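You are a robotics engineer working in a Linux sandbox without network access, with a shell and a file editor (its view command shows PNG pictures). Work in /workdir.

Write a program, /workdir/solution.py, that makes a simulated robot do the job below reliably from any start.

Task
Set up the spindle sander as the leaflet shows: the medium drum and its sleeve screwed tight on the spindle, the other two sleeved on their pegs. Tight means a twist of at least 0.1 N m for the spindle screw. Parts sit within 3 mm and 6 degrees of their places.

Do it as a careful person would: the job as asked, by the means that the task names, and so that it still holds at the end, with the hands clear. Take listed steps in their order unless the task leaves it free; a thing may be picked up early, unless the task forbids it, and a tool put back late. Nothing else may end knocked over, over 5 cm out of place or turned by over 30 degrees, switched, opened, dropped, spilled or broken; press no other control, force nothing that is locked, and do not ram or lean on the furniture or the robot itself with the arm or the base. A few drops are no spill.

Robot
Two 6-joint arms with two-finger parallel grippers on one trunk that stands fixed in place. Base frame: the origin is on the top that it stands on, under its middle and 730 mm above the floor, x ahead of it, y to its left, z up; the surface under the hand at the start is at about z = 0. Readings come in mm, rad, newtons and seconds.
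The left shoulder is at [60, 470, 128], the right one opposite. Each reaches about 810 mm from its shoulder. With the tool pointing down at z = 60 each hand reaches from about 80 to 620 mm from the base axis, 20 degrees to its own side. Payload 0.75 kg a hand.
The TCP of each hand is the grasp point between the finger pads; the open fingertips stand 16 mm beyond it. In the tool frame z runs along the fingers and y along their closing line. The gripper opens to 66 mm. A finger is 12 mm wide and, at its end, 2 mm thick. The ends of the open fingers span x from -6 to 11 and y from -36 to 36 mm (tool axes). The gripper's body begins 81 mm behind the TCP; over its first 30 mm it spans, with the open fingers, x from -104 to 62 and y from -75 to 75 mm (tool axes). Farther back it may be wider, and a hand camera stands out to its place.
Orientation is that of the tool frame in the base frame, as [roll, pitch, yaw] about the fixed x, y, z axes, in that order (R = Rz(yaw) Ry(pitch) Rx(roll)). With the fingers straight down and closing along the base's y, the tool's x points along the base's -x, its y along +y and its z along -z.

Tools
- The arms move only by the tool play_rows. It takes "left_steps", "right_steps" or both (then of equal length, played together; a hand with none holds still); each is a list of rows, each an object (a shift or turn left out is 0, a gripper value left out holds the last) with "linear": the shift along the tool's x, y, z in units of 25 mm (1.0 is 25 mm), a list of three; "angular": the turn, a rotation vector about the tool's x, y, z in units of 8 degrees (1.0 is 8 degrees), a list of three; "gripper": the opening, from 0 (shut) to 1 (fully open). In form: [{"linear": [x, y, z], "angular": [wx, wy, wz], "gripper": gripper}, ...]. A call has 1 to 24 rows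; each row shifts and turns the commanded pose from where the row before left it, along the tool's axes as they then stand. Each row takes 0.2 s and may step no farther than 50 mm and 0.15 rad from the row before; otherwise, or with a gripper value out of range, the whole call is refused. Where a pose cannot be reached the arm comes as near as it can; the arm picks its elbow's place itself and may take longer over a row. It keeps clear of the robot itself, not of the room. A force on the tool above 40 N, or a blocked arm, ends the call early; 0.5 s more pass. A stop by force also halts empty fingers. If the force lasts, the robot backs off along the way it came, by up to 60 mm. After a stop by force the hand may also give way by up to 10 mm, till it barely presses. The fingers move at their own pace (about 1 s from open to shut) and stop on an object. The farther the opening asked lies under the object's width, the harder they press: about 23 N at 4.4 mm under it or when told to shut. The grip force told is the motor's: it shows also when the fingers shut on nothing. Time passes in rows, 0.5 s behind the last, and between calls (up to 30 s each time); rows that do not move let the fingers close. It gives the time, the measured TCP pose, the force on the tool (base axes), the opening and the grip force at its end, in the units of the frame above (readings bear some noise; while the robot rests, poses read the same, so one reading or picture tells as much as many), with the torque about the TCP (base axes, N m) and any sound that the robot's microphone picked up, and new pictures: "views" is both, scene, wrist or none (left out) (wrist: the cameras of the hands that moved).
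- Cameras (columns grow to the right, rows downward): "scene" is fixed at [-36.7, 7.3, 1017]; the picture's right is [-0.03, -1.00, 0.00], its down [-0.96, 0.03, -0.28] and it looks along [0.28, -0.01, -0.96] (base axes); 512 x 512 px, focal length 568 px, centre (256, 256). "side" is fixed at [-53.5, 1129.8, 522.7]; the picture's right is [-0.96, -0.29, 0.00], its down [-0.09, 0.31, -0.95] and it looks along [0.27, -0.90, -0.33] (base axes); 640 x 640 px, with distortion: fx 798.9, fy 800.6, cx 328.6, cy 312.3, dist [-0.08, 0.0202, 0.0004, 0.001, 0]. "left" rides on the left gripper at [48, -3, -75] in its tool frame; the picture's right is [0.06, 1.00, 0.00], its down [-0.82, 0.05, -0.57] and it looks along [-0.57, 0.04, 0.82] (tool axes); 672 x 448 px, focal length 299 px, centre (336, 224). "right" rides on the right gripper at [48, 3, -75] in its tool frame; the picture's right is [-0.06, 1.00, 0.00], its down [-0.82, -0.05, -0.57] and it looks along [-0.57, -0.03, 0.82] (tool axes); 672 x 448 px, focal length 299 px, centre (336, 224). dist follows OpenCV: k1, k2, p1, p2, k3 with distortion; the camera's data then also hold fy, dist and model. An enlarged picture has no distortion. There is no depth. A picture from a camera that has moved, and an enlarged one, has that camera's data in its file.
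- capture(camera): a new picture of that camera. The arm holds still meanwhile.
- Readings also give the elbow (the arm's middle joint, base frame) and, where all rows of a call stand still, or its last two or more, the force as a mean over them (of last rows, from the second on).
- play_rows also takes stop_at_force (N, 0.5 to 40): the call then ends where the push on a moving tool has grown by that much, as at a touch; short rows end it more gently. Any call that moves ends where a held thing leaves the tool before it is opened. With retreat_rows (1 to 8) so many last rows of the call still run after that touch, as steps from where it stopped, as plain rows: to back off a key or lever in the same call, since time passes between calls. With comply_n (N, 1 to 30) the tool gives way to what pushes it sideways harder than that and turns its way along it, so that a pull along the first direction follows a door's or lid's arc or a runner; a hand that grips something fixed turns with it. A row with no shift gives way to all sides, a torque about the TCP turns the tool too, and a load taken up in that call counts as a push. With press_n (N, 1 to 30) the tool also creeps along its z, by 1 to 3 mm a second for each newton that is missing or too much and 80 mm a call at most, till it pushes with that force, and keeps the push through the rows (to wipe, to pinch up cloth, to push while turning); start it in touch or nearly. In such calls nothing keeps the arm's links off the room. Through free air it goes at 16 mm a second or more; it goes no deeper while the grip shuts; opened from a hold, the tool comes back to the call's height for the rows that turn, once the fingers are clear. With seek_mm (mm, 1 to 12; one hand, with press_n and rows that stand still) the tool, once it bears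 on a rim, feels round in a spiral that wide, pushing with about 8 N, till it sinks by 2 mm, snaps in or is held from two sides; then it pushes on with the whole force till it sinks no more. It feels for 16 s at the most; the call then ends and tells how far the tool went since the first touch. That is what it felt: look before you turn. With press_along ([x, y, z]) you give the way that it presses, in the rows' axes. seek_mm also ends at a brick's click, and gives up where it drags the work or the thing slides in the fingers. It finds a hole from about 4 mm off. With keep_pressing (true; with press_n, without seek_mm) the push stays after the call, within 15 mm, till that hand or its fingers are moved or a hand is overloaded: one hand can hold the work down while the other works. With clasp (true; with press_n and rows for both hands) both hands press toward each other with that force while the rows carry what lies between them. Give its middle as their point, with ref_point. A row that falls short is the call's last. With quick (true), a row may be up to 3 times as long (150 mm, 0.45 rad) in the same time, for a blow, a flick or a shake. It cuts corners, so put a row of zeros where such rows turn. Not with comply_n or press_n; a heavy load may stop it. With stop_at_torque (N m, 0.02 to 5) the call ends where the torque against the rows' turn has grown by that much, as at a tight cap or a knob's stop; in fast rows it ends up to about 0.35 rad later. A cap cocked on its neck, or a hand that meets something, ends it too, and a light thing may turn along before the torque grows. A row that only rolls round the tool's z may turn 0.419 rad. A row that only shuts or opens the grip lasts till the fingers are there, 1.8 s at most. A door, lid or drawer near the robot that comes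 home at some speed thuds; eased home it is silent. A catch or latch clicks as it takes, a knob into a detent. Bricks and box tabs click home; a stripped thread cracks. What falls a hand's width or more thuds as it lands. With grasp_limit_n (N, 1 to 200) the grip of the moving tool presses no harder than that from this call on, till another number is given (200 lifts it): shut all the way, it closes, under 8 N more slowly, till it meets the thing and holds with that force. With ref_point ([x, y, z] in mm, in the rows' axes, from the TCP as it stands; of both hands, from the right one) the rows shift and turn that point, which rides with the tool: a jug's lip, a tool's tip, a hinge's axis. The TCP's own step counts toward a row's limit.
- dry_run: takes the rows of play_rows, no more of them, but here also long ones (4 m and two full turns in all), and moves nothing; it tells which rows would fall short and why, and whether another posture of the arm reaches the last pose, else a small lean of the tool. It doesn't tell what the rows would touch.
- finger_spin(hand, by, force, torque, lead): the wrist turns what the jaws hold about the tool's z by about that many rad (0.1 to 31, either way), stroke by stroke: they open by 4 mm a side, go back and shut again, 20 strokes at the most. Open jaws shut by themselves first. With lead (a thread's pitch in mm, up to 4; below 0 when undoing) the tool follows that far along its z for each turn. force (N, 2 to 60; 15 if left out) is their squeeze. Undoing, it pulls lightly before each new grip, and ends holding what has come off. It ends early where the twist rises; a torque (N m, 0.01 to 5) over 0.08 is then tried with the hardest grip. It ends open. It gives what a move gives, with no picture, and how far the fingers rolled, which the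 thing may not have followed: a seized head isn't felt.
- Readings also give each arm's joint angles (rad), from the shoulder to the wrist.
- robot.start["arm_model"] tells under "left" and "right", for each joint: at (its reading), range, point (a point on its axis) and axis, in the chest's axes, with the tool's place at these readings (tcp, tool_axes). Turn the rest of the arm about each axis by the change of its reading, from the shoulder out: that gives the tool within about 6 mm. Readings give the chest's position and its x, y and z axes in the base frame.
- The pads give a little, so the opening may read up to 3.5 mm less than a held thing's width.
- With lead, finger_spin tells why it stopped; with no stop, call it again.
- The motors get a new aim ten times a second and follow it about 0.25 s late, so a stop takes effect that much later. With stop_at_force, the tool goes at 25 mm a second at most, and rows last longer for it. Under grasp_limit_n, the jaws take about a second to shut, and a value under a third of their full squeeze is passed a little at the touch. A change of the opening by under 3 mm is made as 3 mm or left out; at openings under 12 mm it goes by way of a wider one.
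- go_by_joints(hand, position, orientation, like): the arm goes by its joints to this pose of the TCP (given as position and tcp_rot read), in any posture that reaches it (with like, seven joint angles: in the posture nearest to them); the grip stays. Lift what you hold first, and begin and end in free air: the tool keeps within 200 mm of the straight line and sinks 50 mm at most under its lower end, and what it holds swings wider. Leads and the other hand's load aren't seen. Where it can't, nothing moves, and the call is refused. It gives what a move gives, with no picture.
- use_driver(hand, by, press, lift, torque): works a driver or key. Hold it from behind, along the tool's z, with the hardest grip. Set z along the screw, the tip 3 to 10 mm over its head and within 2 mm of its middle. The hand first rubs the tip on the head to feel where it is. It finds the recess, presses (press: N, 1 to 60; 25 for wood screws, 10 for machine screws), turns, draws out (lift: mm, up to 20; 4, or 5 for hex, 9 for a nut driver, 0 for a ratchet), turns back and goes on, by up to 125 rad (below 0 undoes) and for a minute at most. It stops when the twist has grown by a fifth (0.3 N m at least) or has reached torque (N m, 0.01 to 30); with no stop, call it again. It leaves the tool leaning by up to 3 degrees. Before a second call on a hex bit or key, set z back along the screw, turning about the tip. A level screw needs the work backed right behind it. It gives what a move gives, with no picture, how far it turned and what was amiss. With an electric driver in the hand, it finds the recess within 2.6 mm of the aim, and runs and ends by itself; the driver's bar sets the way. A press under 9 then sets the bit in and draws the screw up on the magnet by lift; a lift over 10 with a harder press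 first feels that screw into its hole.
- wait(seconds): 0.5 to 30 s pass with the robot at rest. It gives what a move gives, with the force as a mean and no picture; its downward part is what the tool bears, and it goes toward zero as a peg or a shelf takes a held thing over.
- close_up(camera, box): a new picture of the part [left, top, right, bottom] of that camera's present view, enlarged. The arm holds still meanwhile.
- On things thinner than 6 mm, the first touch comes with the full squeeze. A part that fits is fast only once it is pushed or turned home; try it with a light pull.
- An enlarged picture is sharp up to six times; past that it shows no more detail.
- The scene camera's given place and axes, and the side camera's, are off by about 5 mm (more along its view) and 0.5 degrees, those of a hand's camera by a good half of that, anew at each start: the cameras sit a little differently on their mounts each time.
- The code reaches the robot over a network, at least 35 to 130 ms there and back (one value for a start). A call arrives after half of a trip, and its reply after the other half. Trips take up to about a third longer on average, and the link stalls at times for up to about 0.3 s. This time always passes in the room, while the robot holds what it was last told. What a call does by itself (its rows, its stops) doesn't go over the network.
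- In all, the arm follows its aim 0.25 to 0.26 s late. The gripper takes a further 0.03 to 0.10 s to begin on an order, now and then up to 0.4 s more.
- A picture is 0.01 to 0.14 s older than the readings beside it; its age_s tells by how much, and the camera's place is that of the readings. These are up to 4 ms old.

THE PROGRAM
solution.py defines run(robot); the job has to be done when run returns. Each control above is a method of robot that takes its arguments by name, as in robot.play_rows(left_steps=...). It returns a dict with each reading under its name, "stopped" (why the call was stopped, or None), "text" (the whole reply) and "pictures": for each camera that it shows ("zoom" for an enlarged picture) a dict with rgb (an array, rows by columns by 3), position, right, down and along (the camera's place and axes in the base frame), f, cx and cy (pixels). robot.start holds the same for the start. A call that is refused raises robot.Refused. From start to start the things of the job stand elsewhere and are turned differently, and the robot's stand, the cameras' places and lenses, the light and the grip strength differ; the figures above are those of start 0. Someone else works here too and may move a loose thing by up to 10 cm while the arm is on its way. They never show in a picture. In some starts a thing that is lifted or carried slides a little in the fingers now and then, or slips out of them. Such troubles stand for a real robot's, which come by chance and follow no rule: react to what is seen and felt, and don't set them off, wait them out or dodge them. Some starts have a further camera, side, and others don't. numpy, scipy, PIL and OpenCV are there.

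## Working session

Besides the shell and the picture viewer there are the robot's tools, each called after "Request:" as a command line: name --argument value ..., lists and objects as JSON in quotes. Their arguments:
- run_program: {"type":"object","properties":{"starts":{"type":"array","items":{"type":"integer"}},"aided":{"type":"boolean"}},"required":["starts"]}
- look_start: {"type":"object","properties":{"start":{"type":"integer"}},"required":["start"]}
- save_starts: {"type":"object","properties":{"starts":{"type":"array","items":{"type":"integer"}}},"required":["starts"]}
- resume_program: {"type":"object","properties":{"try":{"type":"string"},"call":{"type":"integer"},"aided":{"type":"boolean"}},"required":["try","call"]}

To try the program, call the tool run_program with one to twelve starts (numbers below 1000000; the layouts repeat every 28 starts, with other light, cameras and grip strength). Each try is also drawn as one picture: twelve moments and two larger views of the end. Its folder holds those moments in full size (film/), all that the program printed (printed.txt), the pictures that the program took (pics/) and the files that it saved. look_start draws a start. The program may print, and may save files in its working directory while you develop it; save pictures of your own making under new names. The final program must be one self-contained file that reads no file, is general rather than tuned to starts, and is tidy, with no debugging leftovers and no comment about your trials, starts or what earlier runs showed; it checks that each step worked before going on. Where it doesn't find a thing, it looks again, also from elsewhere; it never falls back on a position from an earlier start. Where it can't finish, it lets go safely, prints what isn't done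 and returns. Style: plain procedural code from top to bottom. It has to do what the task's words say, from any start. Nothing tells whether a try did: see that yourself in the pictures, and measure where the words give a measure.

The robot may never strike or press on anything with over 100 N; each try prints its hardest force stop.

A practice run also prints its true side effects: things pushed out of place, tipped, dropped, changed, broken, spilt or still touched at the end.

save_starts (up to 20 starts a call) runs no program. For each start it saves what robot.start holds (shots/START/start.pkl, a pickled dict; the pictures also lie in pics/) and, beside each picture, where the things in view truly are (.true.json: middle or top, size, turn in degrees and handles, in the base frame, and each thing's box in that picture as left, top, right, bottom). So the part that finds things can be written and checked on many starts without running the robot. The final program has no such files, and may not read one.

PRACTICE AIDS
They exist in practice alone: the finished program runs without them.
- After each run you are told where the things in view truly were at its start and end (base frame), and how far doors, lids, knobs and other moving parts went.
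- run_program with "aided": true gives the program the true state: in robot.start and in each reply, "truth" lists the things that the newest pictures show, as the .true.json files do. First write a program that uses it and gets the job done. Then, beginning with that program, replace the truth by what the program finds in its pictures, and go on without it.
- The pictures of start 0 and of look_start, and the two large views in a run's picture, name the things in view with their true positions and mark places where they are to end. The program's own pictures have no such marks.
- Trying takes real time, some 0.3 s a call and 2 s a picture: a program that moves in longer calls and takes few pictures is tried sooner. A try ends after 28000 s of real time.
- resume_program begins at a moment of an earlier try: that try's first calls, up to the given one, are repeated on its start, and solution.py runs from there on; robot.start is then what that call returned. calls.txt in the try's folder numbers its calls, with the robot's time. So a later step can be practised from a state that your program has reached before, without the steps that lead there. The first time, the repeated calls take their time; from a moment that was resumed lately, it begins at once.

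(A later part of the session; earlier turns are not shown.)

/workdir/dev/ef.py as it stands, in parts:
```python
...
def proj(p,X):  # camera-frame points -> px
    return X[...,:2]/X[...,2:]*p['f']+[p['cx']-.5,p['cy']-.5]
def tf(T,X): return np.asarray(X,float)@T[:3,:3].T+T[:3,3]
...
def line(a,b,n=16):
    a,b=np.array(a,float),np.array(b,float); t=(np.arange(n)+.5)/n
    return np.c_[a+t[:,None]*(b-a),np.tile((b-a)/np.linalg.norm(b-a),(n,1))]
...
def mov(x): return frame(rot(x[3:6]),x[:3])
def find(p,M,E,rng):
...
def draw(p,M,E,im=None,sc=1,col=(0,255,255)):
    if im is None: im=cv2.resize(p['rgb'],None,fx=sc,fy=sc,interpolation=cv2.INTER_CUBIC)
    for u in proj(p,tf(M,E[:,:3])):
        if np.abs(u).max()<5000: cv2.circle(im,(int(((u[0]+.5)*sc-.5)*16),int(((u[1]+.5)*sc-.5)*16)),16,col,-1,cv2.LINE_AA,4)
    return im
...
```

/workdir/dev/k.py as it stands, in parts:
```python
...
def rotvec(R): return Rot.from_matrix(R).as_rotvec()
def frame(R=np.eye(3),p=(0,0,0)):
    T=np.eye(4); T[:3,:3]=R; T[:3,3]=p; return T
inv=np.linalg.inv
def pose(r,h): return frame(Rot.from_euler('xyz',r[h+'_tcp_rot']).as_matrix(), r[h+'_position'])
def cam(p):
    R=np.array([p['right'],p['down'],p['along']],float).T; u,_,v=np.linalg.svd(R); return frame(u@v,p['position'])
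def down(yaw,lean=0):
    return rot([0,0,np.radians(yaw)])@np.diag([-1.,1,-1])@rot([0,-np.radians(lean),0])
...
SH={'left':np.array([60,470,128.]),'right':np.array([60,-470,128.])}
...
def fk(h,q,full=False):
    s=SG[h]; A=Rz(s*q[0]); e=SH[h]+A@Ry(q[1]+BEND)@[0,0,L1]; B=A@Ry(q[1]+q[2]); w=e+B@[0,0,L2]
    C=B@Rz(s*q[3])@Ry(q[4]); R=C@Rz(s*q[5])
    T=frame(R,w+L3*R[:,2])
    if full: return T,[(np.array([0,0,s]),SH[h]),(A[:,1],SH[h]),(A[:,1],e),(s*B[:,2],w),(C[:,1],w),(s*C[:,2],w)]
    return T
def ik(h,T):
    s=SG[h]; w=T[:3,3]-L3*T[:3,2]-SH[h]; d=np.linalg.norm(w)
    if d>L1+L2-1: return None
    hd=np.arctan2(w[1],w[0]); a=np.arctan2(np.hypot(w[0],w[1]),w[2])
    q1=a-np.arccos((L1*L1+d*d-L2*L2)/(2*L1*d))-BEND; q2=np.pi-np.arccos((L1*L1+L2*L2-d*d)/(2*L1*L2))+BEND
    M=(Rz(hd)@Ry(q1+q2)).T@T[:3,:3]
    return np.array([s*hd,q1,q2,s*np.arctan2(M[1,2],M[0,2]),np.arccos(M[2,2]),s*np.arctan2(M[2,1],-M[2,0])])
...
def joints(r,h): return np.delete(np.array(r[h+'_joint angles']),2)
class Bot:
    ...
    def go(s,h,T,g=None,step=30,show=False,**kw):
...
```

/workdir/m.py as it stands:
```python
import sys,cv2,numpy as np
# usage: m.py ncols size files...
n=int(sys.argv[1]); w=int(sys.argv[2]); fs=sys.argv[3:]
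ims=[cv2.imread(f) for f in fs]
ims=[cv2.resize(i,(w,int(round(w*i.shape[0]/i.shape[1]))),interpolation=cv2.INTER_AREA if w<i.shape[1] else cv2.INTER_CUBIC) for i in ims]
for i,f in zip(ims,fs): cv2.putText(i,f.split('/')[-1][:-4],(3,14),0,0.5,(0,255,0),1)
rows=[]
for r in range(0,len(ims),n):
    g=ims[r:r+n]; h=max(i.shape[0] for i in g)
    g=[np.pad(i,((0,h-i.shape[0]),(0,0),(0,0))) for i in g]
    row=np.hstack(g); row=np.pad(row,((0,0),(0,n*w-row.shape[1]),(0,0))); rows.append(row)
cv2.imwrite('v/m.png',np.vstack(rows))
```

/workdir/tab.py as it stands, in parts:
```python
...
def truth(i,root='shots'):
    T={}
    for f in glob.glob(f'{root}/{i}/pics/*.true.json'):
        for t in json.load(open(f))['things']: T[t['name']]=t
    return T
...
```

```bash
cd /workdir; cat $(ls -d runs/* | tail -1)/printed.txt
```

```text
0 4.0 [ 4.   4.1  7.3 13.3 21.7 21.8 20.5 14.9 10.   5.9  0.8 -2.1 -2.7 -5.8 -5.4 -4.2]
1 4.0 [ 3.5  4.1  9.3  9.9 11.6 12.4 14.5 14.5 14.4 15.3 14.7 13.3 12.2 11.1 12.3 12.9]
2 4.0 [ -4.2  -3.8   4.    5.4   6.8   7.7   3.7   6.8  -2.9  -3.   -3.7  -4.4 -12.5 -13.  -11.1 -10.5]
3 6.0 [ -3.6   7.9  10.7  14.3  18.4  21.   16.2  15.2   3.9   3.2 -10.1 -12.8 -19.2 -17.3 -13.5  -9.9]
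4 6.0 [  9.4  17.6  17.6  27.8  27.8  24.9  15.5  18.7   9.2   5.7   2.6  -2.6 -12.2 -14.3  -8.5  -0.7]
5 6.0 [  2.    4.8  16.3  18.6  23.5  23.3  23.3  20.3  19.1   8.5   5.4  -5.1  -5.3  -9.9 -10.1  -5.3]
none 78.1 [-3.02 15.96  3.81  0.99  2.78 -4.57] [ 1.34  0.05 -8.56]
none 79.1 [ -1.4    0.61 -14.67  -4.25   5.87   7.54] [ 1.86 -0.32  4.02]
none 80.0 [-4.03 20.92 -8.2  -2.84 -4.02 -4.44] [ 4.1  -2.63 -7.23]
none 81.0 [ 5.94  5.91 -8.09 -3.09  9.41 -4.51] [-1.92 -1.   -0.36]
none 81.9 [ -1.32   6.74 -14.57  -5.08   2.17  -0.9 ] [ 2.61 -1.47  1.15]
none 82.9 [-2.47  6.32 13.35 -1.91 -2.21  5.27] [ 0.93  1.51 -6.92]
fast 85.2 [ 4.6   5.7  -7.31 -3.3   4.79  2.04] [-0.96 -1.36 -0.48]
fast 87.6 [ 1.83  3.61 -2.21 -2.86  9.86 -0.79] [-0.84  0.98 -1.06]
fast 90.0 [-0.25  7.98 -3.67 -3.06 -1.64 -0.17] [ 1.43 -1.09 -2.64]
fast 92.3 [ 0.51  7.44  5.59 -2.22  0.49  0.81] [ 0.11  0.22 -5.15]
fast 94.7 [ 4.52  4.17 -4.15 -3.01  9.32  6.27] [-1.72 -0.02 -0.76]
fast 97.0 [ 6.88  8.72 -8.35 -3.11  8.67  6.13] [-2.08 -1.62 -1.58]
slow 100.0 [  0.4    8.32 -11.88  -0.56  12.43  -2.03] [ 0.02 -0.19 -0.34]
slow 102.9 [  5.36  13.55 -14.47  -4.6   12.51   5.57] [-0.91 -1.69 -2.  ]
slow 105.9 [ 2.64 11.41 -9.08 -1.2  11.41  1.01] [-0.77 -0.67 -2.64]
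slow 108.8 [ 2.26  9.65  1.3  -2.54  5.64 -2.48] [-0.67  0.1  -4.85]
slow 111.8 [-1.43  8.8  -9.97 -3.81  9.02 -0.07] [ 1.53  0.16 -1.14]
slow 114.7 [-0.37  6.24 -7.67 -1.36  5.82  3.02] [ 0.68 -0.35 -0.65]
descend 2
[  4.18  18.43 -12.43  -1.63   7.6    3.47] [-0.4 -2.7 -4.9] [1.7, -4.2, 1.3]
[  3.76  19.55 -10.84  -1.45   2.65   3.13] [ 0.1 -3.3 -5.9] [2.6, -5.4, 2.1]
[  3.97  21.44 -13.44  -1.45   3.37   3.39] [ 0.2 -3.7 -6. ] [2.6, -5.9, 2.0]
[  3.92  21.26 -11.79  -1.62   4.12   3.36] [ 0.  -3.2 -6.4] [2.1, -6.4, 0.9]
[ 3.89 18.91 -9.09 -1.62  3.77  3.37] [-0.3 -2.6 -6.1] [3.1, -6.1, 1.3]
[  4.59  16.19 -12.86  -2.55   5.26   5.14] [-0.3 -2.9 -3.7] [3.3, -4.0, 1.0]
descend 5
[  3.13   7.55 -21.24  -1.69  11.13   2.44] [-0.1 -2.2  2.8] [0.8, -2.7, 1.7]
[  3.03  11.13 -17.74  -0.73   9.06   3.49] [-0.1 -2.5  0.1] [1.7, -2.5, 1.3]
[  3.34  14.63 -18.49  -1.84   8.91   3.73] [ 0.2 -2.9 -1.3] [1.9, -3.9, 1.4]
[  3.2   15.62 -16.65  -1.09   7.95   3.68] [ 0.1 -2.9 -2.3] [2.1, -4.0, 2.1]
[  3.02  15.72 -14.47  -1.09   5.66   3.53] [ 0.2 -2.9 -3. ] [1.7, -3.7, 0.0]
[ 2.77 14.79 -9.34 -1.27  3.69  3.3 ] [ 0.  -2.2 -4.1] [2.7, -4.6, 0.8]
descend 15
[ 3.4   6.34 -4.55 -2.23  2.33  2.65] [-0.6 -1.3 -1.6] [2.2, -3.8, 2.7]
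[  3.52   9.26 -14.12  -2.22   8.99   2.83] [-0.4 -1.8 -0.1] [2.1, -3.1, 0.9]
[  3.77  11.56 -10.64  -2.57   7.67   3.1 ] [-0.5 -1.7 -2.2] [2.0, -4.4, 2.0]
[ 3.72 13.96 -6.34 -1.61  5.98  4.16] [-0.8 -1.5 -4.6] [2.6, -5.5, 1.3]
[  3.66  14.58 -11.67  -1.82   7.53   3.14] [-0.4 -2.1 -3.3] [2.4, -4.9, 1.1]
[ 3.05 13.82 -3.79 -1.63  3.56  2.58] [-0.6 -1.2 -5.3] [2.9, -5.3, 0.6]
[ 47.21  -3.47 -75.19] [-57.29   3.39  81.89]
[ 47.21  -3.32 -75.69] [-57.31   3.38  81.88]
[ 47.16  -3.24 -75.39] [-57.25   3.18  81.93]
[ 47.12  -3.15 -75.39] [-57.25   3.09  81.93]
[ 46.56  -3.02 -75.09] [-57.28   3.3   81.9 ]
[ 46.57  -2.92 -75.09] [-57.29   3.24  81.9 ]
```

```bash
cd /workdir; cat > dev/e3.py <<'E'
def run(robot):
    b=Bot(robot); shots=[]
    tr={t['name']:t for t in robot.start['truth']}
    X=frame(np.array([[0,1,0],[-.82,0,-.57],[-.57,0,.82]]).T,[48,0,-75])
    def px(p,X):
        v=inv(cam(p))@np.append(X,1); return v[:2]/v[2]*p['f']+[p['cx'],p['cy']],v[2]
    def zoom(c,u,half,name):
        H,W=448,672; hw=half*W/H
        u=np.clip(u,[hw,half],[W-hw,H-half])
        z=robot.close_up(camera=c,box=[int(u[0]-hw),int(u[1]-half),int(u[0]+hw),int(u[1]+half)])['pictures']['zoom']
        shots.append((c,name,z,b.last,b.cmd.get(c)))
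    b.go('right',frame(down(0),[200,-470,330]),step=45)
    def view(h,name,c,size,yaw,lean,back,up):
        c=np.array(c,float); d=np.array([np.cos(np.radians(yaw)),np.sin(np.radians(yaw)),0])
        T=frame(down(yaw,lean),c-d*back+[0,0,up])
        U=b.cmd[h].copy(); U[2,3]=220; b.go(h,U,step=45); U=T.copy(); U[2,3]=220; b.go(h,U,step=45)
        r=b.go(h,T,views='wrist'); p=r['pictures'][h]; shots.append((h,name+' full',p,r,T))
        u,z=px(p,c); zoom(h,u,max(38,size*299/z*.5+25),name)
    c=lambda n:tr[n]['centre']
    view('left','screw',c('spindle screw'),24,-60,0,0,45)
    view('left','screw',c('spindle screw'),24,-100,25,25,45)
    view('left','washer',c('bottom washer'),43,-60,25,25,50)
    view('left','ring',c('throat ring'),60,-60,25,35,70)
    view('left','mS',np.add(c('medium sanding sleeve'),[0,0,35]),43,-30,20,20,40)
    view('left','spindle',[280,13,152],20,-60,20,20,30)
    for g in (1,.75,.5,.25,0):
        r=b.go('left',frame(down(-60),[290,0,230]),g=g); r=b.go('left',frame(down(-60),[290,0,230]),g=g,views='wrist'); shots.append(('left','fing',r['pictures']['left'],r,None)); print(r['left_grip_width'])
        zoom('left',np.array([336,200]),90,'fingz')
    b.go('left',frame(down(0),[250,470,330]),step=45,g=1)
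    view('right','disc',c('clamp disc'),34,30,0,0,45)
    view('right','sD',np.add(c('small rubber drum'),[0,0,35]),25,70,20,20,40)
    view('right','sS',np.add(c('small sanding sleeve'),[0,0,35]),30,50,20,20,40)
    view('right','lD',np.add(c('large rubber drum'),[0,0,35]),51,60,20,20,45)
    view('right','peg',[314,-125,75],30,60,20,20,50)
    view('right','lS',np.add(c('large sanding sleeve'),[0,0,35]),56,50,10,10,45)
    b.go('right',frame(down(50),[300,-250,230]),step=45)
    pickle.dump((tr,shots),open('shots.pkl','wb'))
E
cat dev/k.py dev/e3.py > solution.py
```

```text
(no output)
```

Request:
run_program --starts '[0]' --aided true

```text
start 0: the program ran to its end; ended at 67 s after 66 calls; force stops 0; side effects: none; picture: runs/007_start0/film.png
truly, at the start (base frame, mm): spindle sander middle [281.0, -39.0, 82.0], turned -89.0 degrees; bottom washer middle [354.0, 155.0, 23.0], turned -89.0 degrees; medium rubber drum middle [425.0, -25.0, 47.0], turned 12.0 degrees; medium sanding sleeve middle [309.0, 324.0, 47.0], turned -42.0 degrees; small rubber drum middle [164.0, -151.0, 47.0], turned 176.0 degrees; small sanding sleeve middle [293.0, -229.0, 47.0], turned 69.0 degrees; large rubber drum middle [180.0, -250.0, 47.0], turned 97.0 degrees; large sanding sleeve middle [416.0, -250.0, 47.0], turned -121.0 degrees; throat ring middle [347.0, 240.0, 26.0], turned -89.0 degrees; clamp disc middle [267.0, -320.0, 17.0], turned 31.0 degrees; spindle screw middle [266.0, 268.0, 16.0], turned 11.0 degrees; spindle sander board middle [321.0, -36.0, 12.0], turned -89.0 degrees; electric cross screwdriver middle [424.0, -374.0, 171.0], turned -89.0 degrees; way bar (green end pushed in: it drives in; red: o middle [420.0, -374.0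, 120.0], slid to 5.0 (shut -5.0, open 5.0); electric cross screwdriver shaft middle [425.0, -374.0, 67.0], turned to -0.0 degrees (shut 0.0, open 360.0); tool block middle [425.0, -374.0, 47.0], turned -89.0 degrees
truly, at the end (base frame, mm): spindle sander middle [281.0, -39.0, 82.0], turned -89.0 degrees; bottom washer middle [354.0, 155.0, 23.0], turned -89.0 degrees; medium rubber drum middle [425.0, -25.0, 47.0], turned 12.0 degrees; medium sanding sleeve middle [363.0, 305.0, 47.0], turned -42.0 degrees; small rubber drum middle [164.0, -151.0, 47.0], turned 176.0 degrees; small sanding sleeve middle [293.0, -229.0, 47.0], turned 69.0 degrees; large rubber drum middle [180.0, -250.0, 47.0], turned 97.0 degrees; large sanding sleeve middle [416.0, -250.0, 47.0], turned -121.0 degrees; throat ring middle [347.0, 240.0, 26.0], turned -89.0 degrees; clamp disc middle [267.0, -320.0, 17.0], turned 31.0 degrees; spindle screw middle [266.0, 268.0, 16.0], turned 11.0 degrees; electric cross screwdriver middle [424.0, -374.0, 171.0], turned -89.0 degrees; way bar (green end pushed in: it drives in; red: o middle [420.0, -374.0, 120.0], slid to 5.0 (shut -5.0, open 5.0); electric cross screwdriver shaft middle [425.0, -374.0, 67.0], turned to -0.0 degrees (shut 0.0, open 360.0); tool block middle [425.0, -374.0, 47.0], turned -89.0 degrees; spindle sander board middle [321.0, -36.0, 12.0], turned -89.0 degrees
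truly, parts that move: way bar (green end pushed in: it drives in; red: o slides from -5 (shut) to 5 (open) mm: 5 at the start, 5 to 5 on the way, 5 at the end; electric cross screwdriver shaft turns from 0 (shut) to 360 (open) degrees: -0 at the start, -0 to -0 on the way, -0 at the end
65.9
50.0
33.1
16.9
0.0
```

```bash
cd /workdir; R=$(ls -d runs/* | tail -1); echo $R; python3 m.py 3 600 $(ls $R/pics/*zoom.png | sed -n '1,6p;12,17p')
```

```text
runs/007_start0
```

View /workdir/v/m.png

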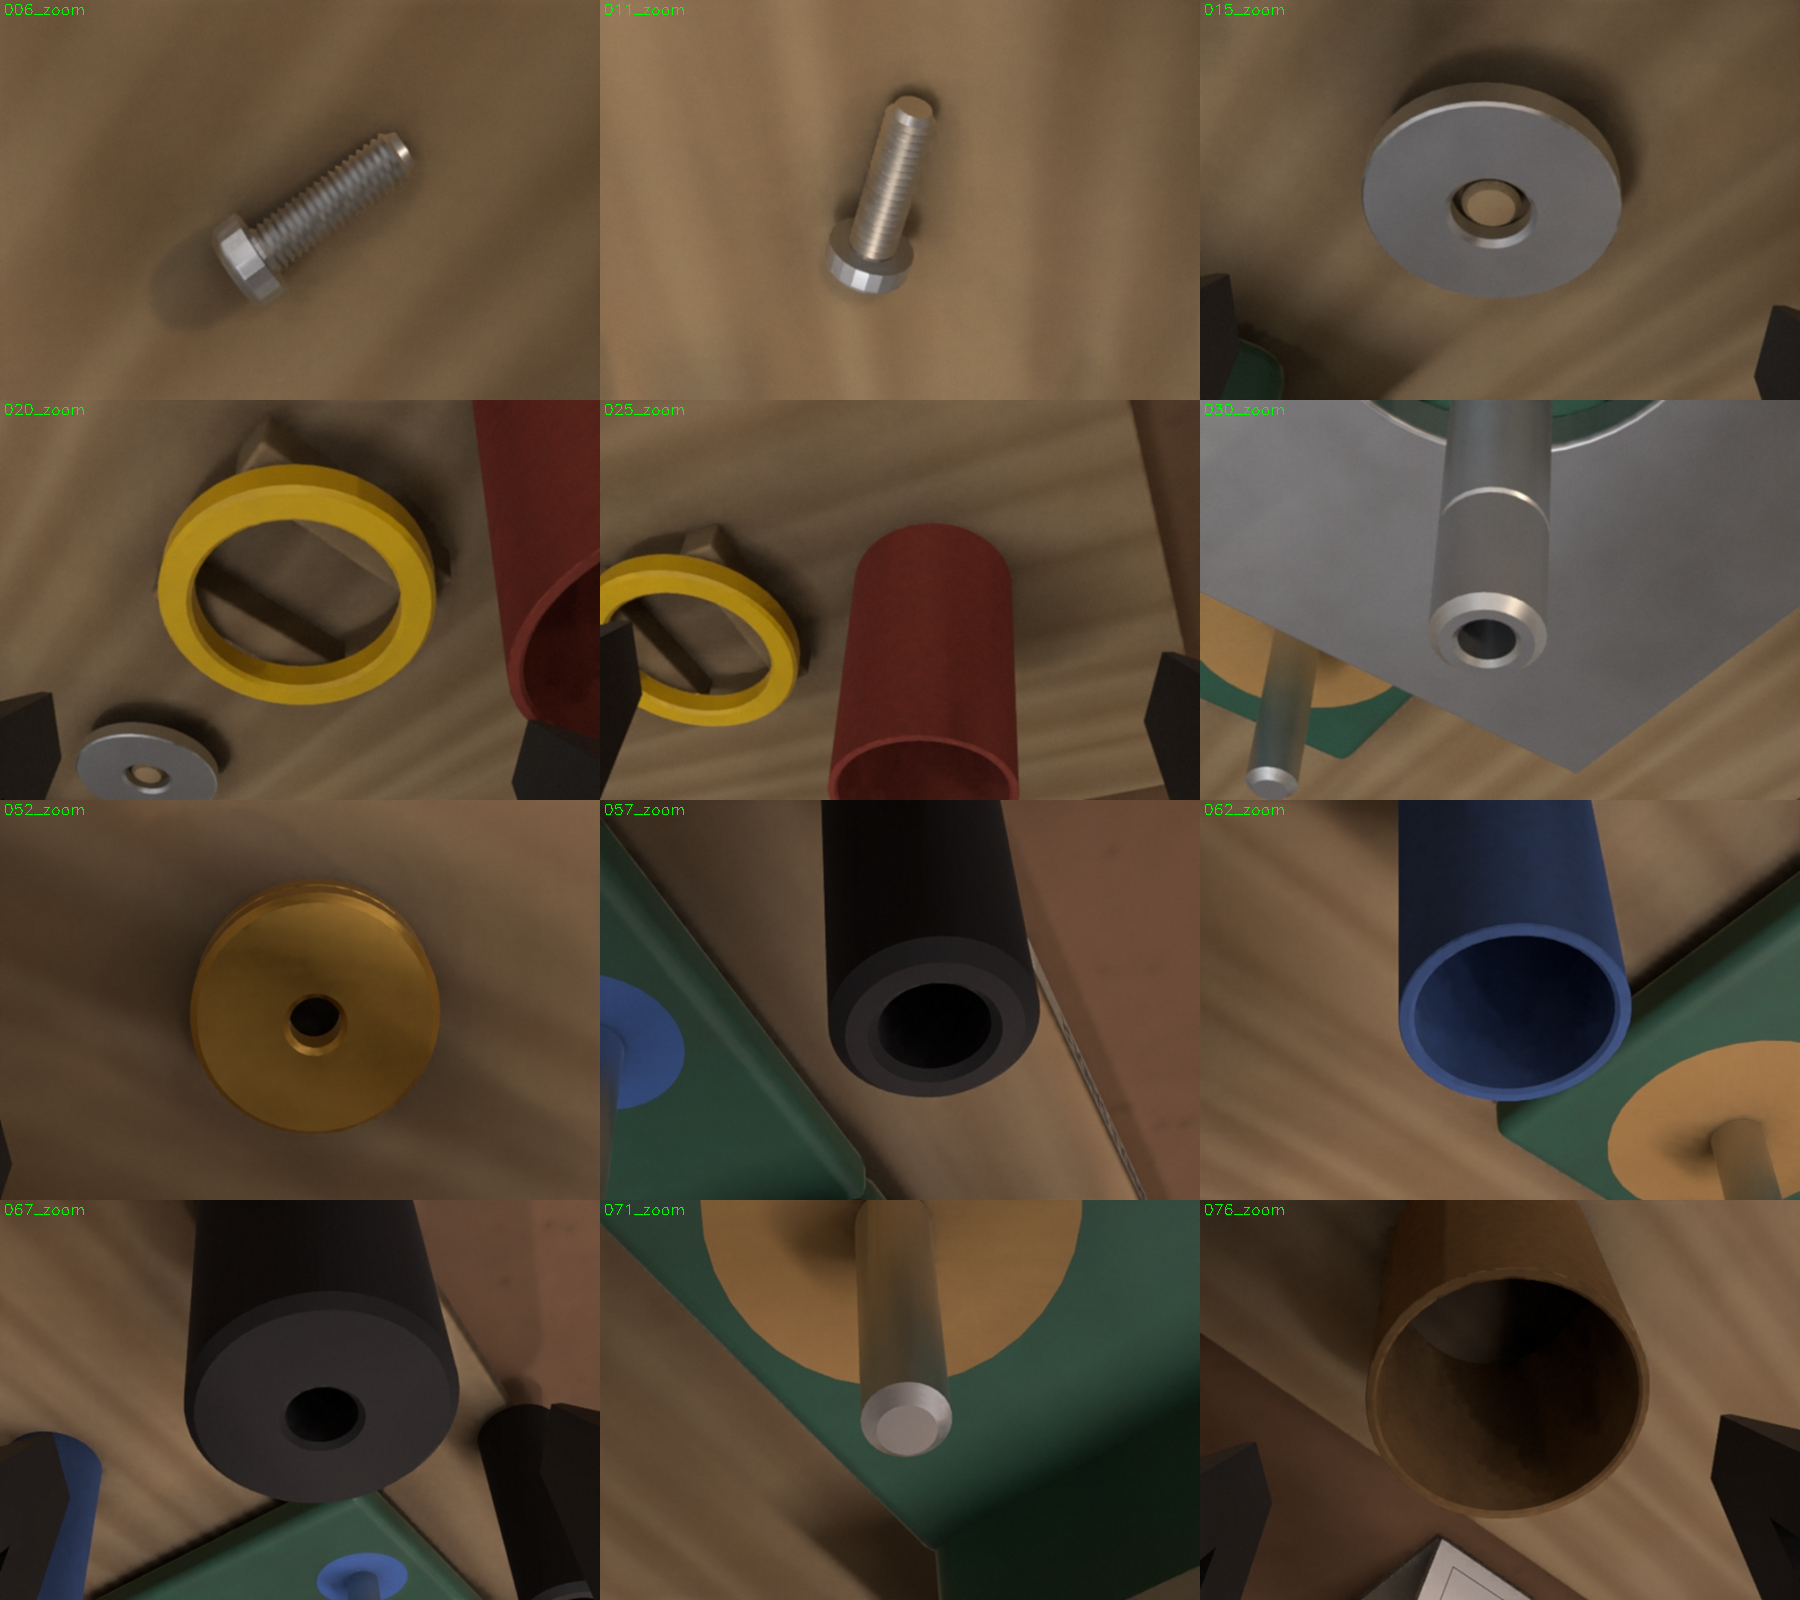

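```bash
cd /workdir; python3 - <<'E'
import pickle,cv2,numpy as np
tr,sh=pickle.load(open('/workdir/runs/007_start0/shots.pkl','rb'))
f=[s for s in sh if s[1] in('fing','fingz')]
def g(i):
    im=((f[i][2]['rgb']/255.)**.6*255).astype(np.uint8); im=cv2.resize(im,None,fx=1.25,fy=1.25,interpolation=cv2.INTER_CUBIC)
    for x in range(0,672,50): cv2.line(im,(int(x*1.25),0),(int(x*1.25),8),(0,255,0)); cv2.putText(im,str(x),(int(x*1.25),20),0,.35,(0,255,0))
    for y in range(0,448,50): cv2.line(im,(0,int(y*1.25)),(8,int(y*1.25)),(0,255,0)); cv2.putText(im,str(y),(10,int(y*1.25)),0,.35,(0,255,0))
    print(i,{k:v for k,v in f[i][2].items() if k in('f','cx','cy')})
    return im
cv2.imwrite('/workdir/v/m.png',np.vstack([np.hstack([g(0),g(1)]),np.hstack([g(4),g(5)]),np.hstack([g(6),g(7)])])[...,::-1])
E
```

```text
0 {'f': 299.1, 'cx': 336.0, 'cy': 224.0}
1 {'f': 744.5, 'cx': 336.0, 'cy': 283.7}
4 {'f': 299.1, 'cx': 336.0, 'cy': 224.0}
5 {'f': 744.5, 'cx': 336.0, 'cy': 283.7}
6 {'f': 299.1, 'cx': 336.0, 'cy': 224.0}
7 {'f': 744.5, 'cx': 336.0, 'cy': 283.7}
```

View /workdir/v/m.png

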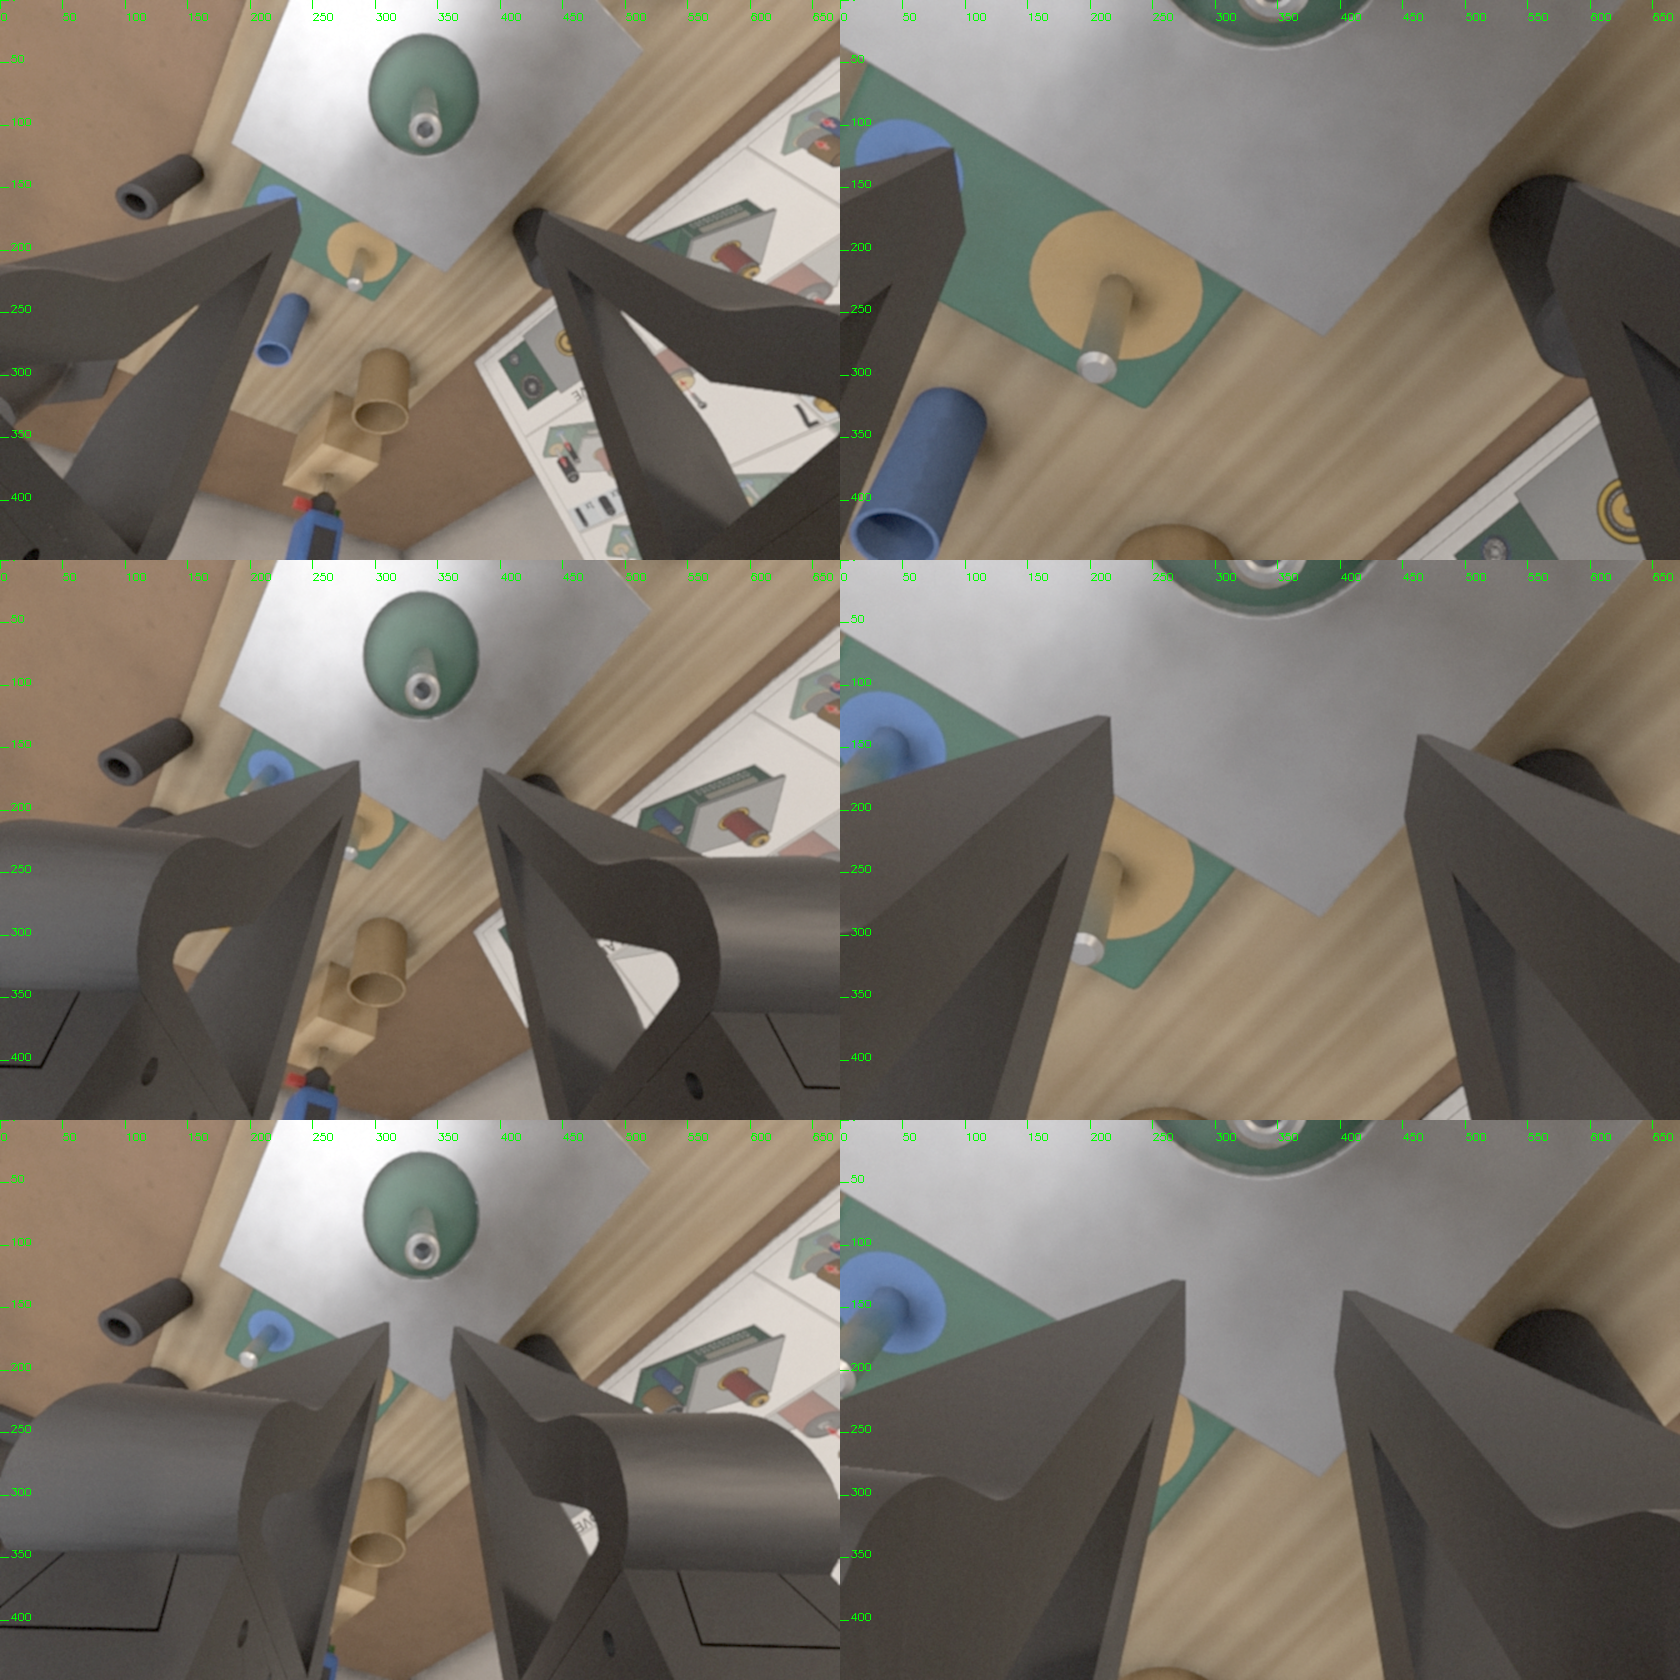

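```bash
cd /workdir/dev; cat > g4.py <<'E'
from ef import *
tr,sh=pickle.load(open('/workdir/runs/007_start0/shots.pkl','rb'))
f=[s for s in sh if s[1] in('fing','fingz')][:8]
def nominal(h):
    s=1 if h=='left' else -1
    al=np.array([-.5735,.0345*s,.8183]); ri=np.array([.06*s,1,0]); ri-=al*(ri@al); ri/=np.linalg.norm(ri)
    return frame(np.array([ri,np.cross(al,ri),al]).T,[47.5,-3*s,-75.3])
X=nominal('left'); print(X, inv(pose(f[0][3],'left'))@cam(f[0][2]))
def tri(obs):
    def res(x): return np.concatenate([proj(f[i][2],tf(inv(X),[x[0],s*(f[i][3]['left_grip_width']/2+x[1])+x[3],x[2]]))-np.array(u)/1.25 for i,s,u in obs])
    r=least_squares(res,[0,0,10,0]); print(r.x,np.abs(r.fun).max()); return r.x
A=tri([(1,-1,(113,148)),(5,-1,(269,156)),(5,1,(579,175)),(7,-1,(346,161)),(7,1,(504,171))])
B=tri([(1,-1,(126,232)),(5,-1,(274,235)),(5,1,(565,255)),(7,-1,(345,240)),(7,1,(495,250))])
def fingers(w,g):
    E=[]
    for s in(-1,1):
        P=lambda x,y,z:[x,s*(w/2+y),z]
        E+=[line(P(g[0],g[1],g[2]),P(g[3],g[4],g[5]),8),line(P(g[3],g[4],g[5]),P(g[3]+g[6],g[4]+g[7],g[5]-35),14),line(P(g[0]+g[11],g[8],g[2]),P(g[0]+g[11]+g[9],g[8]+g[10],g[2]-30),12)]
    return np.vstack(E)
g=np.array([A[0],A[1],A[2],B[0],B[1],B[2],-3,0,2,5,14,0]); x=np.r_[0,A[3],0,0,0,0]
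for rng in (25,15,10,5,3,2):
    obs=[]
    for s in f:
        p=s[2]; w=s[3]['left_grip_width']; u,n,ok_,b=find(p,inv(X)@mov(x),fingers(w,g),rng if p['f']>400 else max(2,rng/2)); obs.append((p,w,u,n,ok_))
    def res(y): return np.r_[np.concatenate([((proj(p,tf(inv(X)@mov(np.r_[0,y[12],0,y[13],0,y[14]]),fingers(w,y)[:,:3]))-u)*n).sum(1)[k] for p,w,u,n,k in obs]),(y[[0,2,3,5]]-[A[0],A[2],B[0],B[2]])*3,y[11]*10]
    r=least_squares(res,np.r_[g,x[1],x[3],x[5]],loss='cauchy',f_scale=rng/5); g=r.x[:12]; x=np.r_[0,r.x[12],0,r.x[13],0,r.x[14]]; print(g,x[1],np.degrees(x[3:]),np.median(np.abs(r.fun)))
cv2.imwrite('../v/m.png',np.hstack([draw(f[i][2],inv(X)@mov(x),fingers(f[i][3]['left_grip_width'],g)) for i in(0,5)])[...,::-1])
D={h:[] for h in SH}
for i in range(28):
    s=pickle.load(open(f'/workdir/shots/{i}/start.pkl','rb'))
    for h in SH:
        p=s['pictures'][h]; Xh=nominal(h); y=np.zeros(6); E=fingers(66,g)
        for rng in(16,10,6,3,2):
            u,n,k,b=find(p,inv(Xh)@mov(y),E,rng)
            r=least_squares(lambda y:np.r_[((proj(p,tf(inv(Xh)@mov(y),E[:,:3]))-u)*n).sum(1)[k],y[3:]/.005*.3,y[:3]/3*.3],y,loss='cauchy',f_scale=rng/5,x_scale=[1,1,1,.01,.01,.01]); y=r.x
        if (np.abs(r.fun)<.5).sum()>55: D[h].append(np.r_[tf(mov(y),[0,0,16])-[0,0,16],np.degrees(y[3:])])
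for h in D: print(h,len(D[h]),np.mean(D[h],0),np.std(D[h],0))
E
python3 g4.py
```

```text
[[  0.06  -0.82  -0.57  47.5 ]
 [  1.     0.05   0.03  -3.  ]
 [ -0.    -0.57   0.82 -75.3 ]
 [  0.     0.     0.     1.  ]] [[  0.06  -0.82  -0.57  46.82]
 [  1.     0.05   0.03  -3.3 ]
 [ -0.    -0.57   0.82 -75.48]
 [  0.     0.     0.     1.  ]]
[ 7.06 -0.01 17.37  0.04] 0.7835141732183928
[-2.93  0.03 18.05  0.12] 2.188566283862741
[ 7.02 -0.02 17.89 -3.04 -0.08 17.84 -9.84  2.54  1.49  5.74 14.3  -0.  ] 0.10529628083314518 [0.34 0.   0.2 ] 0.2596335438908751
[  6.98  -0.02  17.81  -3.03  -0.06  17.91 -12.29   3.44   1.54   5.83  14.13  -0.01] 0.10750480322423014 [0.31 0.   0.15] 0.2312593278367577
[  6.99  -0.02  17.82  -3.03  -0.07  17.91 -12.42   3.52   1.53   5.76  14.28  -0.01] 0.09994000667593589 [0.3  0.   0.14] 0.22140003423621782
[  7.03   0.01  17.98  -3.04  -0.07  17.9  -12.39   3.52   1.26   5.57  14.76  -0.  ] 0.09530044837350722 [0.28 0.   0.14] 0.19854500237066844
[  7.03   0.02  18.03  -3.05  -0.06  17.88 -12.42   3.54   1.23   5.59  14.7   -0.  ] 0.09503531126561106 [0.28 0.   0.14] 0.17891855923026492
[  7.02   0.04  18.15  -3.05  -0.05  17.92 -12.37   3.51   1.13   5.56  14.77  -0.  ] 0.09610508284784311 [0.26 0.   0.14] 0.16301041376086395
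left 26 [ 0.67  0.08 -1.19  0.11  0.08  0.12] [2.21 1.78 2.98 0.19 0.15 0.21]
right 24 [ 1.46  0.3  -2.26 -0.06  0.14 -0.09] [1.94 1.33 2.11 0.15 0.19 0.15]
```

View /workdir/v/m.png

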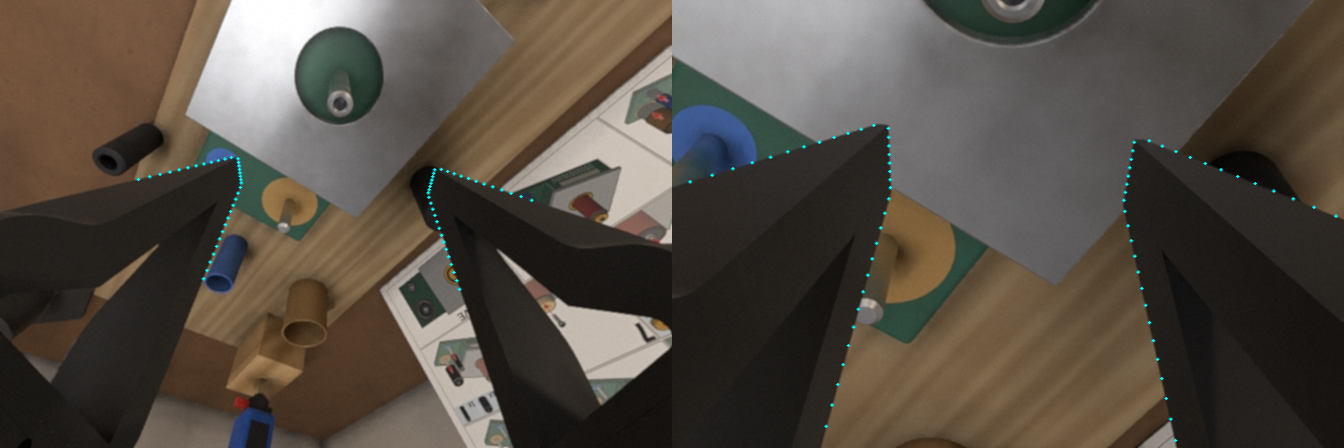

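```bash
cd /workdir/dev; cat > g5.py <<'E'
from ef import *
out=pickle.load(open('g2.pkl','rb'))
for st in out:
  S,res=out[st]
  for h in SH:
    Xs=np.array([inv(pose(r,h))@cam(p) for hh,p,r,T,M in res if hh==h]); X0=Xs.mean(0); u,_,v=np.linalg.svd(X0[:3,:3]); X0[:3,:3]=u@v
    print(st,h,X0[:3,3],Xs[:,:3,3].std(0),(X0[:3,:3]*1000).round(1).tolist())
    for src in('pose','cam','joints'):
      D=[]
      for hh,p,r,T,M in res:
        if hh!=h: continue
        q={'pose':ik(h,pose(r,h)),'cam':ik(h,cam(p)@inv(X0)),'joints':joints(r,h)}[src]; D.append((q,ik(h,T),M))
      def model(x,q,qc):
        T,ax=fk(h,q,True)
        dq=x[12:18]+x[18:24]*np.clip((qc-q)/.004,-1,1)
        c=T[:3,3]-100*T[:3,2]; tau=np.array([a@np.cross(c-o,[0,0,-1]) for a,o in ax])/300; dq=dq+x[24:30]*tau
        return fk(h,q+dq)@X0@mov(x[6:12])
      def f(x,prior=True):
            o=[]
            for q,qc,M in D:
                Mp=inv(model(x,q,qc))@S@mov(x[:6])
                o.append(np.r_[tf(Mp,[0,0,40])-tf(M,[0,0,40]),np.degrees(rotvec(Mp[:3,:3]@M[:3,:3].T))*3])
            if not prior: return np.array(o)
            return np.r_[np.ravel(o),x[:3]/1*.5,x[3:6]/.005*.5,x[6:9]/3*.5,x[9:12]/.006*.5,x[12:]/.05*.5]
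      r=least_squares(f,np.zeros(30),x_scale=[1,1,1,.01,.01,.01]*2+[.01]*18)
      print('   ',src,'rms',np.sqrt((f(r.x,False)**2).mean(0))/[1,1,1,3,3,3])
E
python3 g5.py
```

```text
0 left [ 47.48  -3.19 -75.27] [0.57 0.45 0.15] [[57.9, -817.1, -573.6], [998.3, 47.0, 33.7], [-0.6, -574.6, 818.4]]
    pose rms [0.71 0.62 0.32 0.16 0.12 0.12]
    cam rms [0.81 0.6  0.35 0.15 0.12 0.12]
    joints rms [0.77 0.58 0.5  0.15 0.12 0.13]
0 right [ 48.14   2.49 -74.43] [0.75 0.83 0.21] [[-62.0, -816.2, -574.4], [998.1, -50.9, -35.3], [-0.4, -575.5, 817.8]]
    pose rms [0.51 0.56 0.43 0.11 0.11 0.15]
    cam rms [0.46 0.47 0.42 0.11 0.11 0.14]
    joints rms [0.56 0.64 0.45 0.11 0.12 0.14]
5 left [ 47.58  -2.55 -75.27] [0.49 0.31 0.15] [[59.8, -816.6, -574.1], [998.2, 48.9, 34.5], [-0.1, -575.2, 818.0]]
    pose rms [0.24 0.34 0.26 0.12 0.11 0.08]
    cam rms [0.25 0.32 0.34 0.12 0.1  0.07]
    joints rms [0.29 0.38 0.36 0.12 0.11 0.09]
5 right [ 47.11   2.92 -74.62] [0.34 0.76 0.13] [[-59.6, -816.7, -574.0], [998.2, -48.6, -34.5], [0.3, -575.0, 818.1]]
    pose rms [0.34 0.27 0.32 0.1  0.09 0.09]
    cam rms [0.28 0.28 0.32 0.09 0.09 0.09]
    joints rms [0.39 0.34 0.33 0.11 0.1  0.09]
```

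```bash
cd /workdir; python3 - <<'E'
from tab import *
for i in range(28):
    T=truth(i); b=T.get('spindle sander board')
    if not b: continue
    a=np.radians(b['yaw']+90); R=np.array([[np.cos(a),np.sin(a)],[-np.sin(a),np.cos(a)]])
    o=[]
    for n in('spindle sander leaflet','electric cross screwdriver','bottom washer','throat ring'):
        if n in T: o.append((n[-7:],(R@(np.array(T[n]['centre'][:2])-b['centre'][:2])).round().tolist(),T[n]['yaw']-b['yaw']))
    if 'spindle sander leaflet' in T: print(i,o,T['spindle sander leaflet']['size'],T['spindle sander leaflet']['tilt'])
print([t for n,t in truth(10).items() if 'disc' in n],[t for n,t in truth(14).items() if 'disc' in n])
E
python3 - <<'E'
import cv2,numpy as np
a=cv2.imread('/workdir/shots/0/pics/000_side.png')[40:440,0:400]; b=cv2.imread('/workdir/shots/11/pics/000_scene.png')[30:230,80:280]
import glob
c=cv2.imread(sorted(glob.glob('/workdir/shots/*/pics/000_side.png'))[5]); print(len(glob.glob('/workdir/shots/*/pics/000_side.png')))
g=lambda i:((cv2.resize(i,(600,600),interpolation=cv2.INTER_CUBIC)/255.)**.7*255).astype(np.uint8)
cv2.imwrite('/workdir/v/m.png',np.hstack([g(a),g(b),g(c)]))
E
```

```text
1 [('leaflet', [291.0, -34.0], -3.0), ('wdriver', [97.0, -340.0], 0.0), (' washer', [36.0, 190.0], 0.0), ('at ring', [32.0, 275.0], 0.0)] [420.0, 193.0, 265.0] 0
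5 [('leaflet', [289.0, -121.0], 3.0), ('wdriver', [101.0, -339.0], 0.0), (' washer', [34.0, 190.0], 0.0), ('at ring', [28.0, 275.0], 0.0)] [420.0, 193.0, 265.0] 0
6 [('leaflet', [290.0, 50.0], -2.0), ('wdriver', [103.0, -340.0], 0.0), (' washer', [33.0, 189.0], 0.0), ('at ring', [27.0, 274.0], 0.0)] [420.0, 193.0, 265.0] 0
10 [('leaflet', [289.0, 23.0], 2.0), ('wdriver', [99.0, -340.0], 0.0), (' washer', [35.0, 190.0], 0.0), ('at ring', [30.0, 275.0], 0.0)] [420.0, 193.0, 265.0] 0
11 [('leaflet', [300.0, 57.0], 1.0), ('wdriver', [98.0, -340.0], 0.0), (' washer', [35.0, 190.0], 0.0), ('at ring', [30.0, 275.0], 0.0)] [420.0, 193.0, 265.0] 0
15 [('leaflet', [290.0, -148.0], -1.0), ('wdriver', [101.0, -339.0], 0.0), (' washer', [34.0, 191.0], 0.0), ('at ring', [28.0, 276.0], 0.0)] [420.0, 193.0, 265.0] 0
20 [('leaflet', [290.0, -128.0], -3.0), ('wdriver', [97.0, -340.0], 0.0), (' washer', [36.0, 189.0], 0.0), ('at ring', [32.0, 274.0], 0.0)] [420.0, 193.0, 265.0] 0
22 [('leaflet', [287.0, -74.0], -1.0), ('wdriver', [101.0, -339.0], 0.0), (' washer', [33.0, 190.0], 0.0), ('at ring', [28.0, 276.0], 0.0)] [420.0, 193.0, 265.0] 0
27 [('leaflet', [310.0, -144.0], -6.0), ('wdriver', [101.0, -339.0], 0.0), (' washer', [35.0, 190.0], 0.0), ('at ring', [29.0, 275.0], 0.0)] [420.0, 193.0, 265.0] 0
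[{'name': 'clamp disc', 'centre': [225.0, -141.0, 15.0], 'size': [34.0, 34.0, 9.0], 'yaw': -168.0, 'tilt': 46, 'foot_top_z': [-2.0, 32.0]}] [{'name': 'clamp disc', 'centre': [218.0, -149.0, 14.0], 'size': [34.0, 34.0, 9.0], 'yaw': -115.0, 'tilt': 37, 'foot_top_z': [-4.0, 31.0], 'box': [35, 7, 80, 48]}]
28
```

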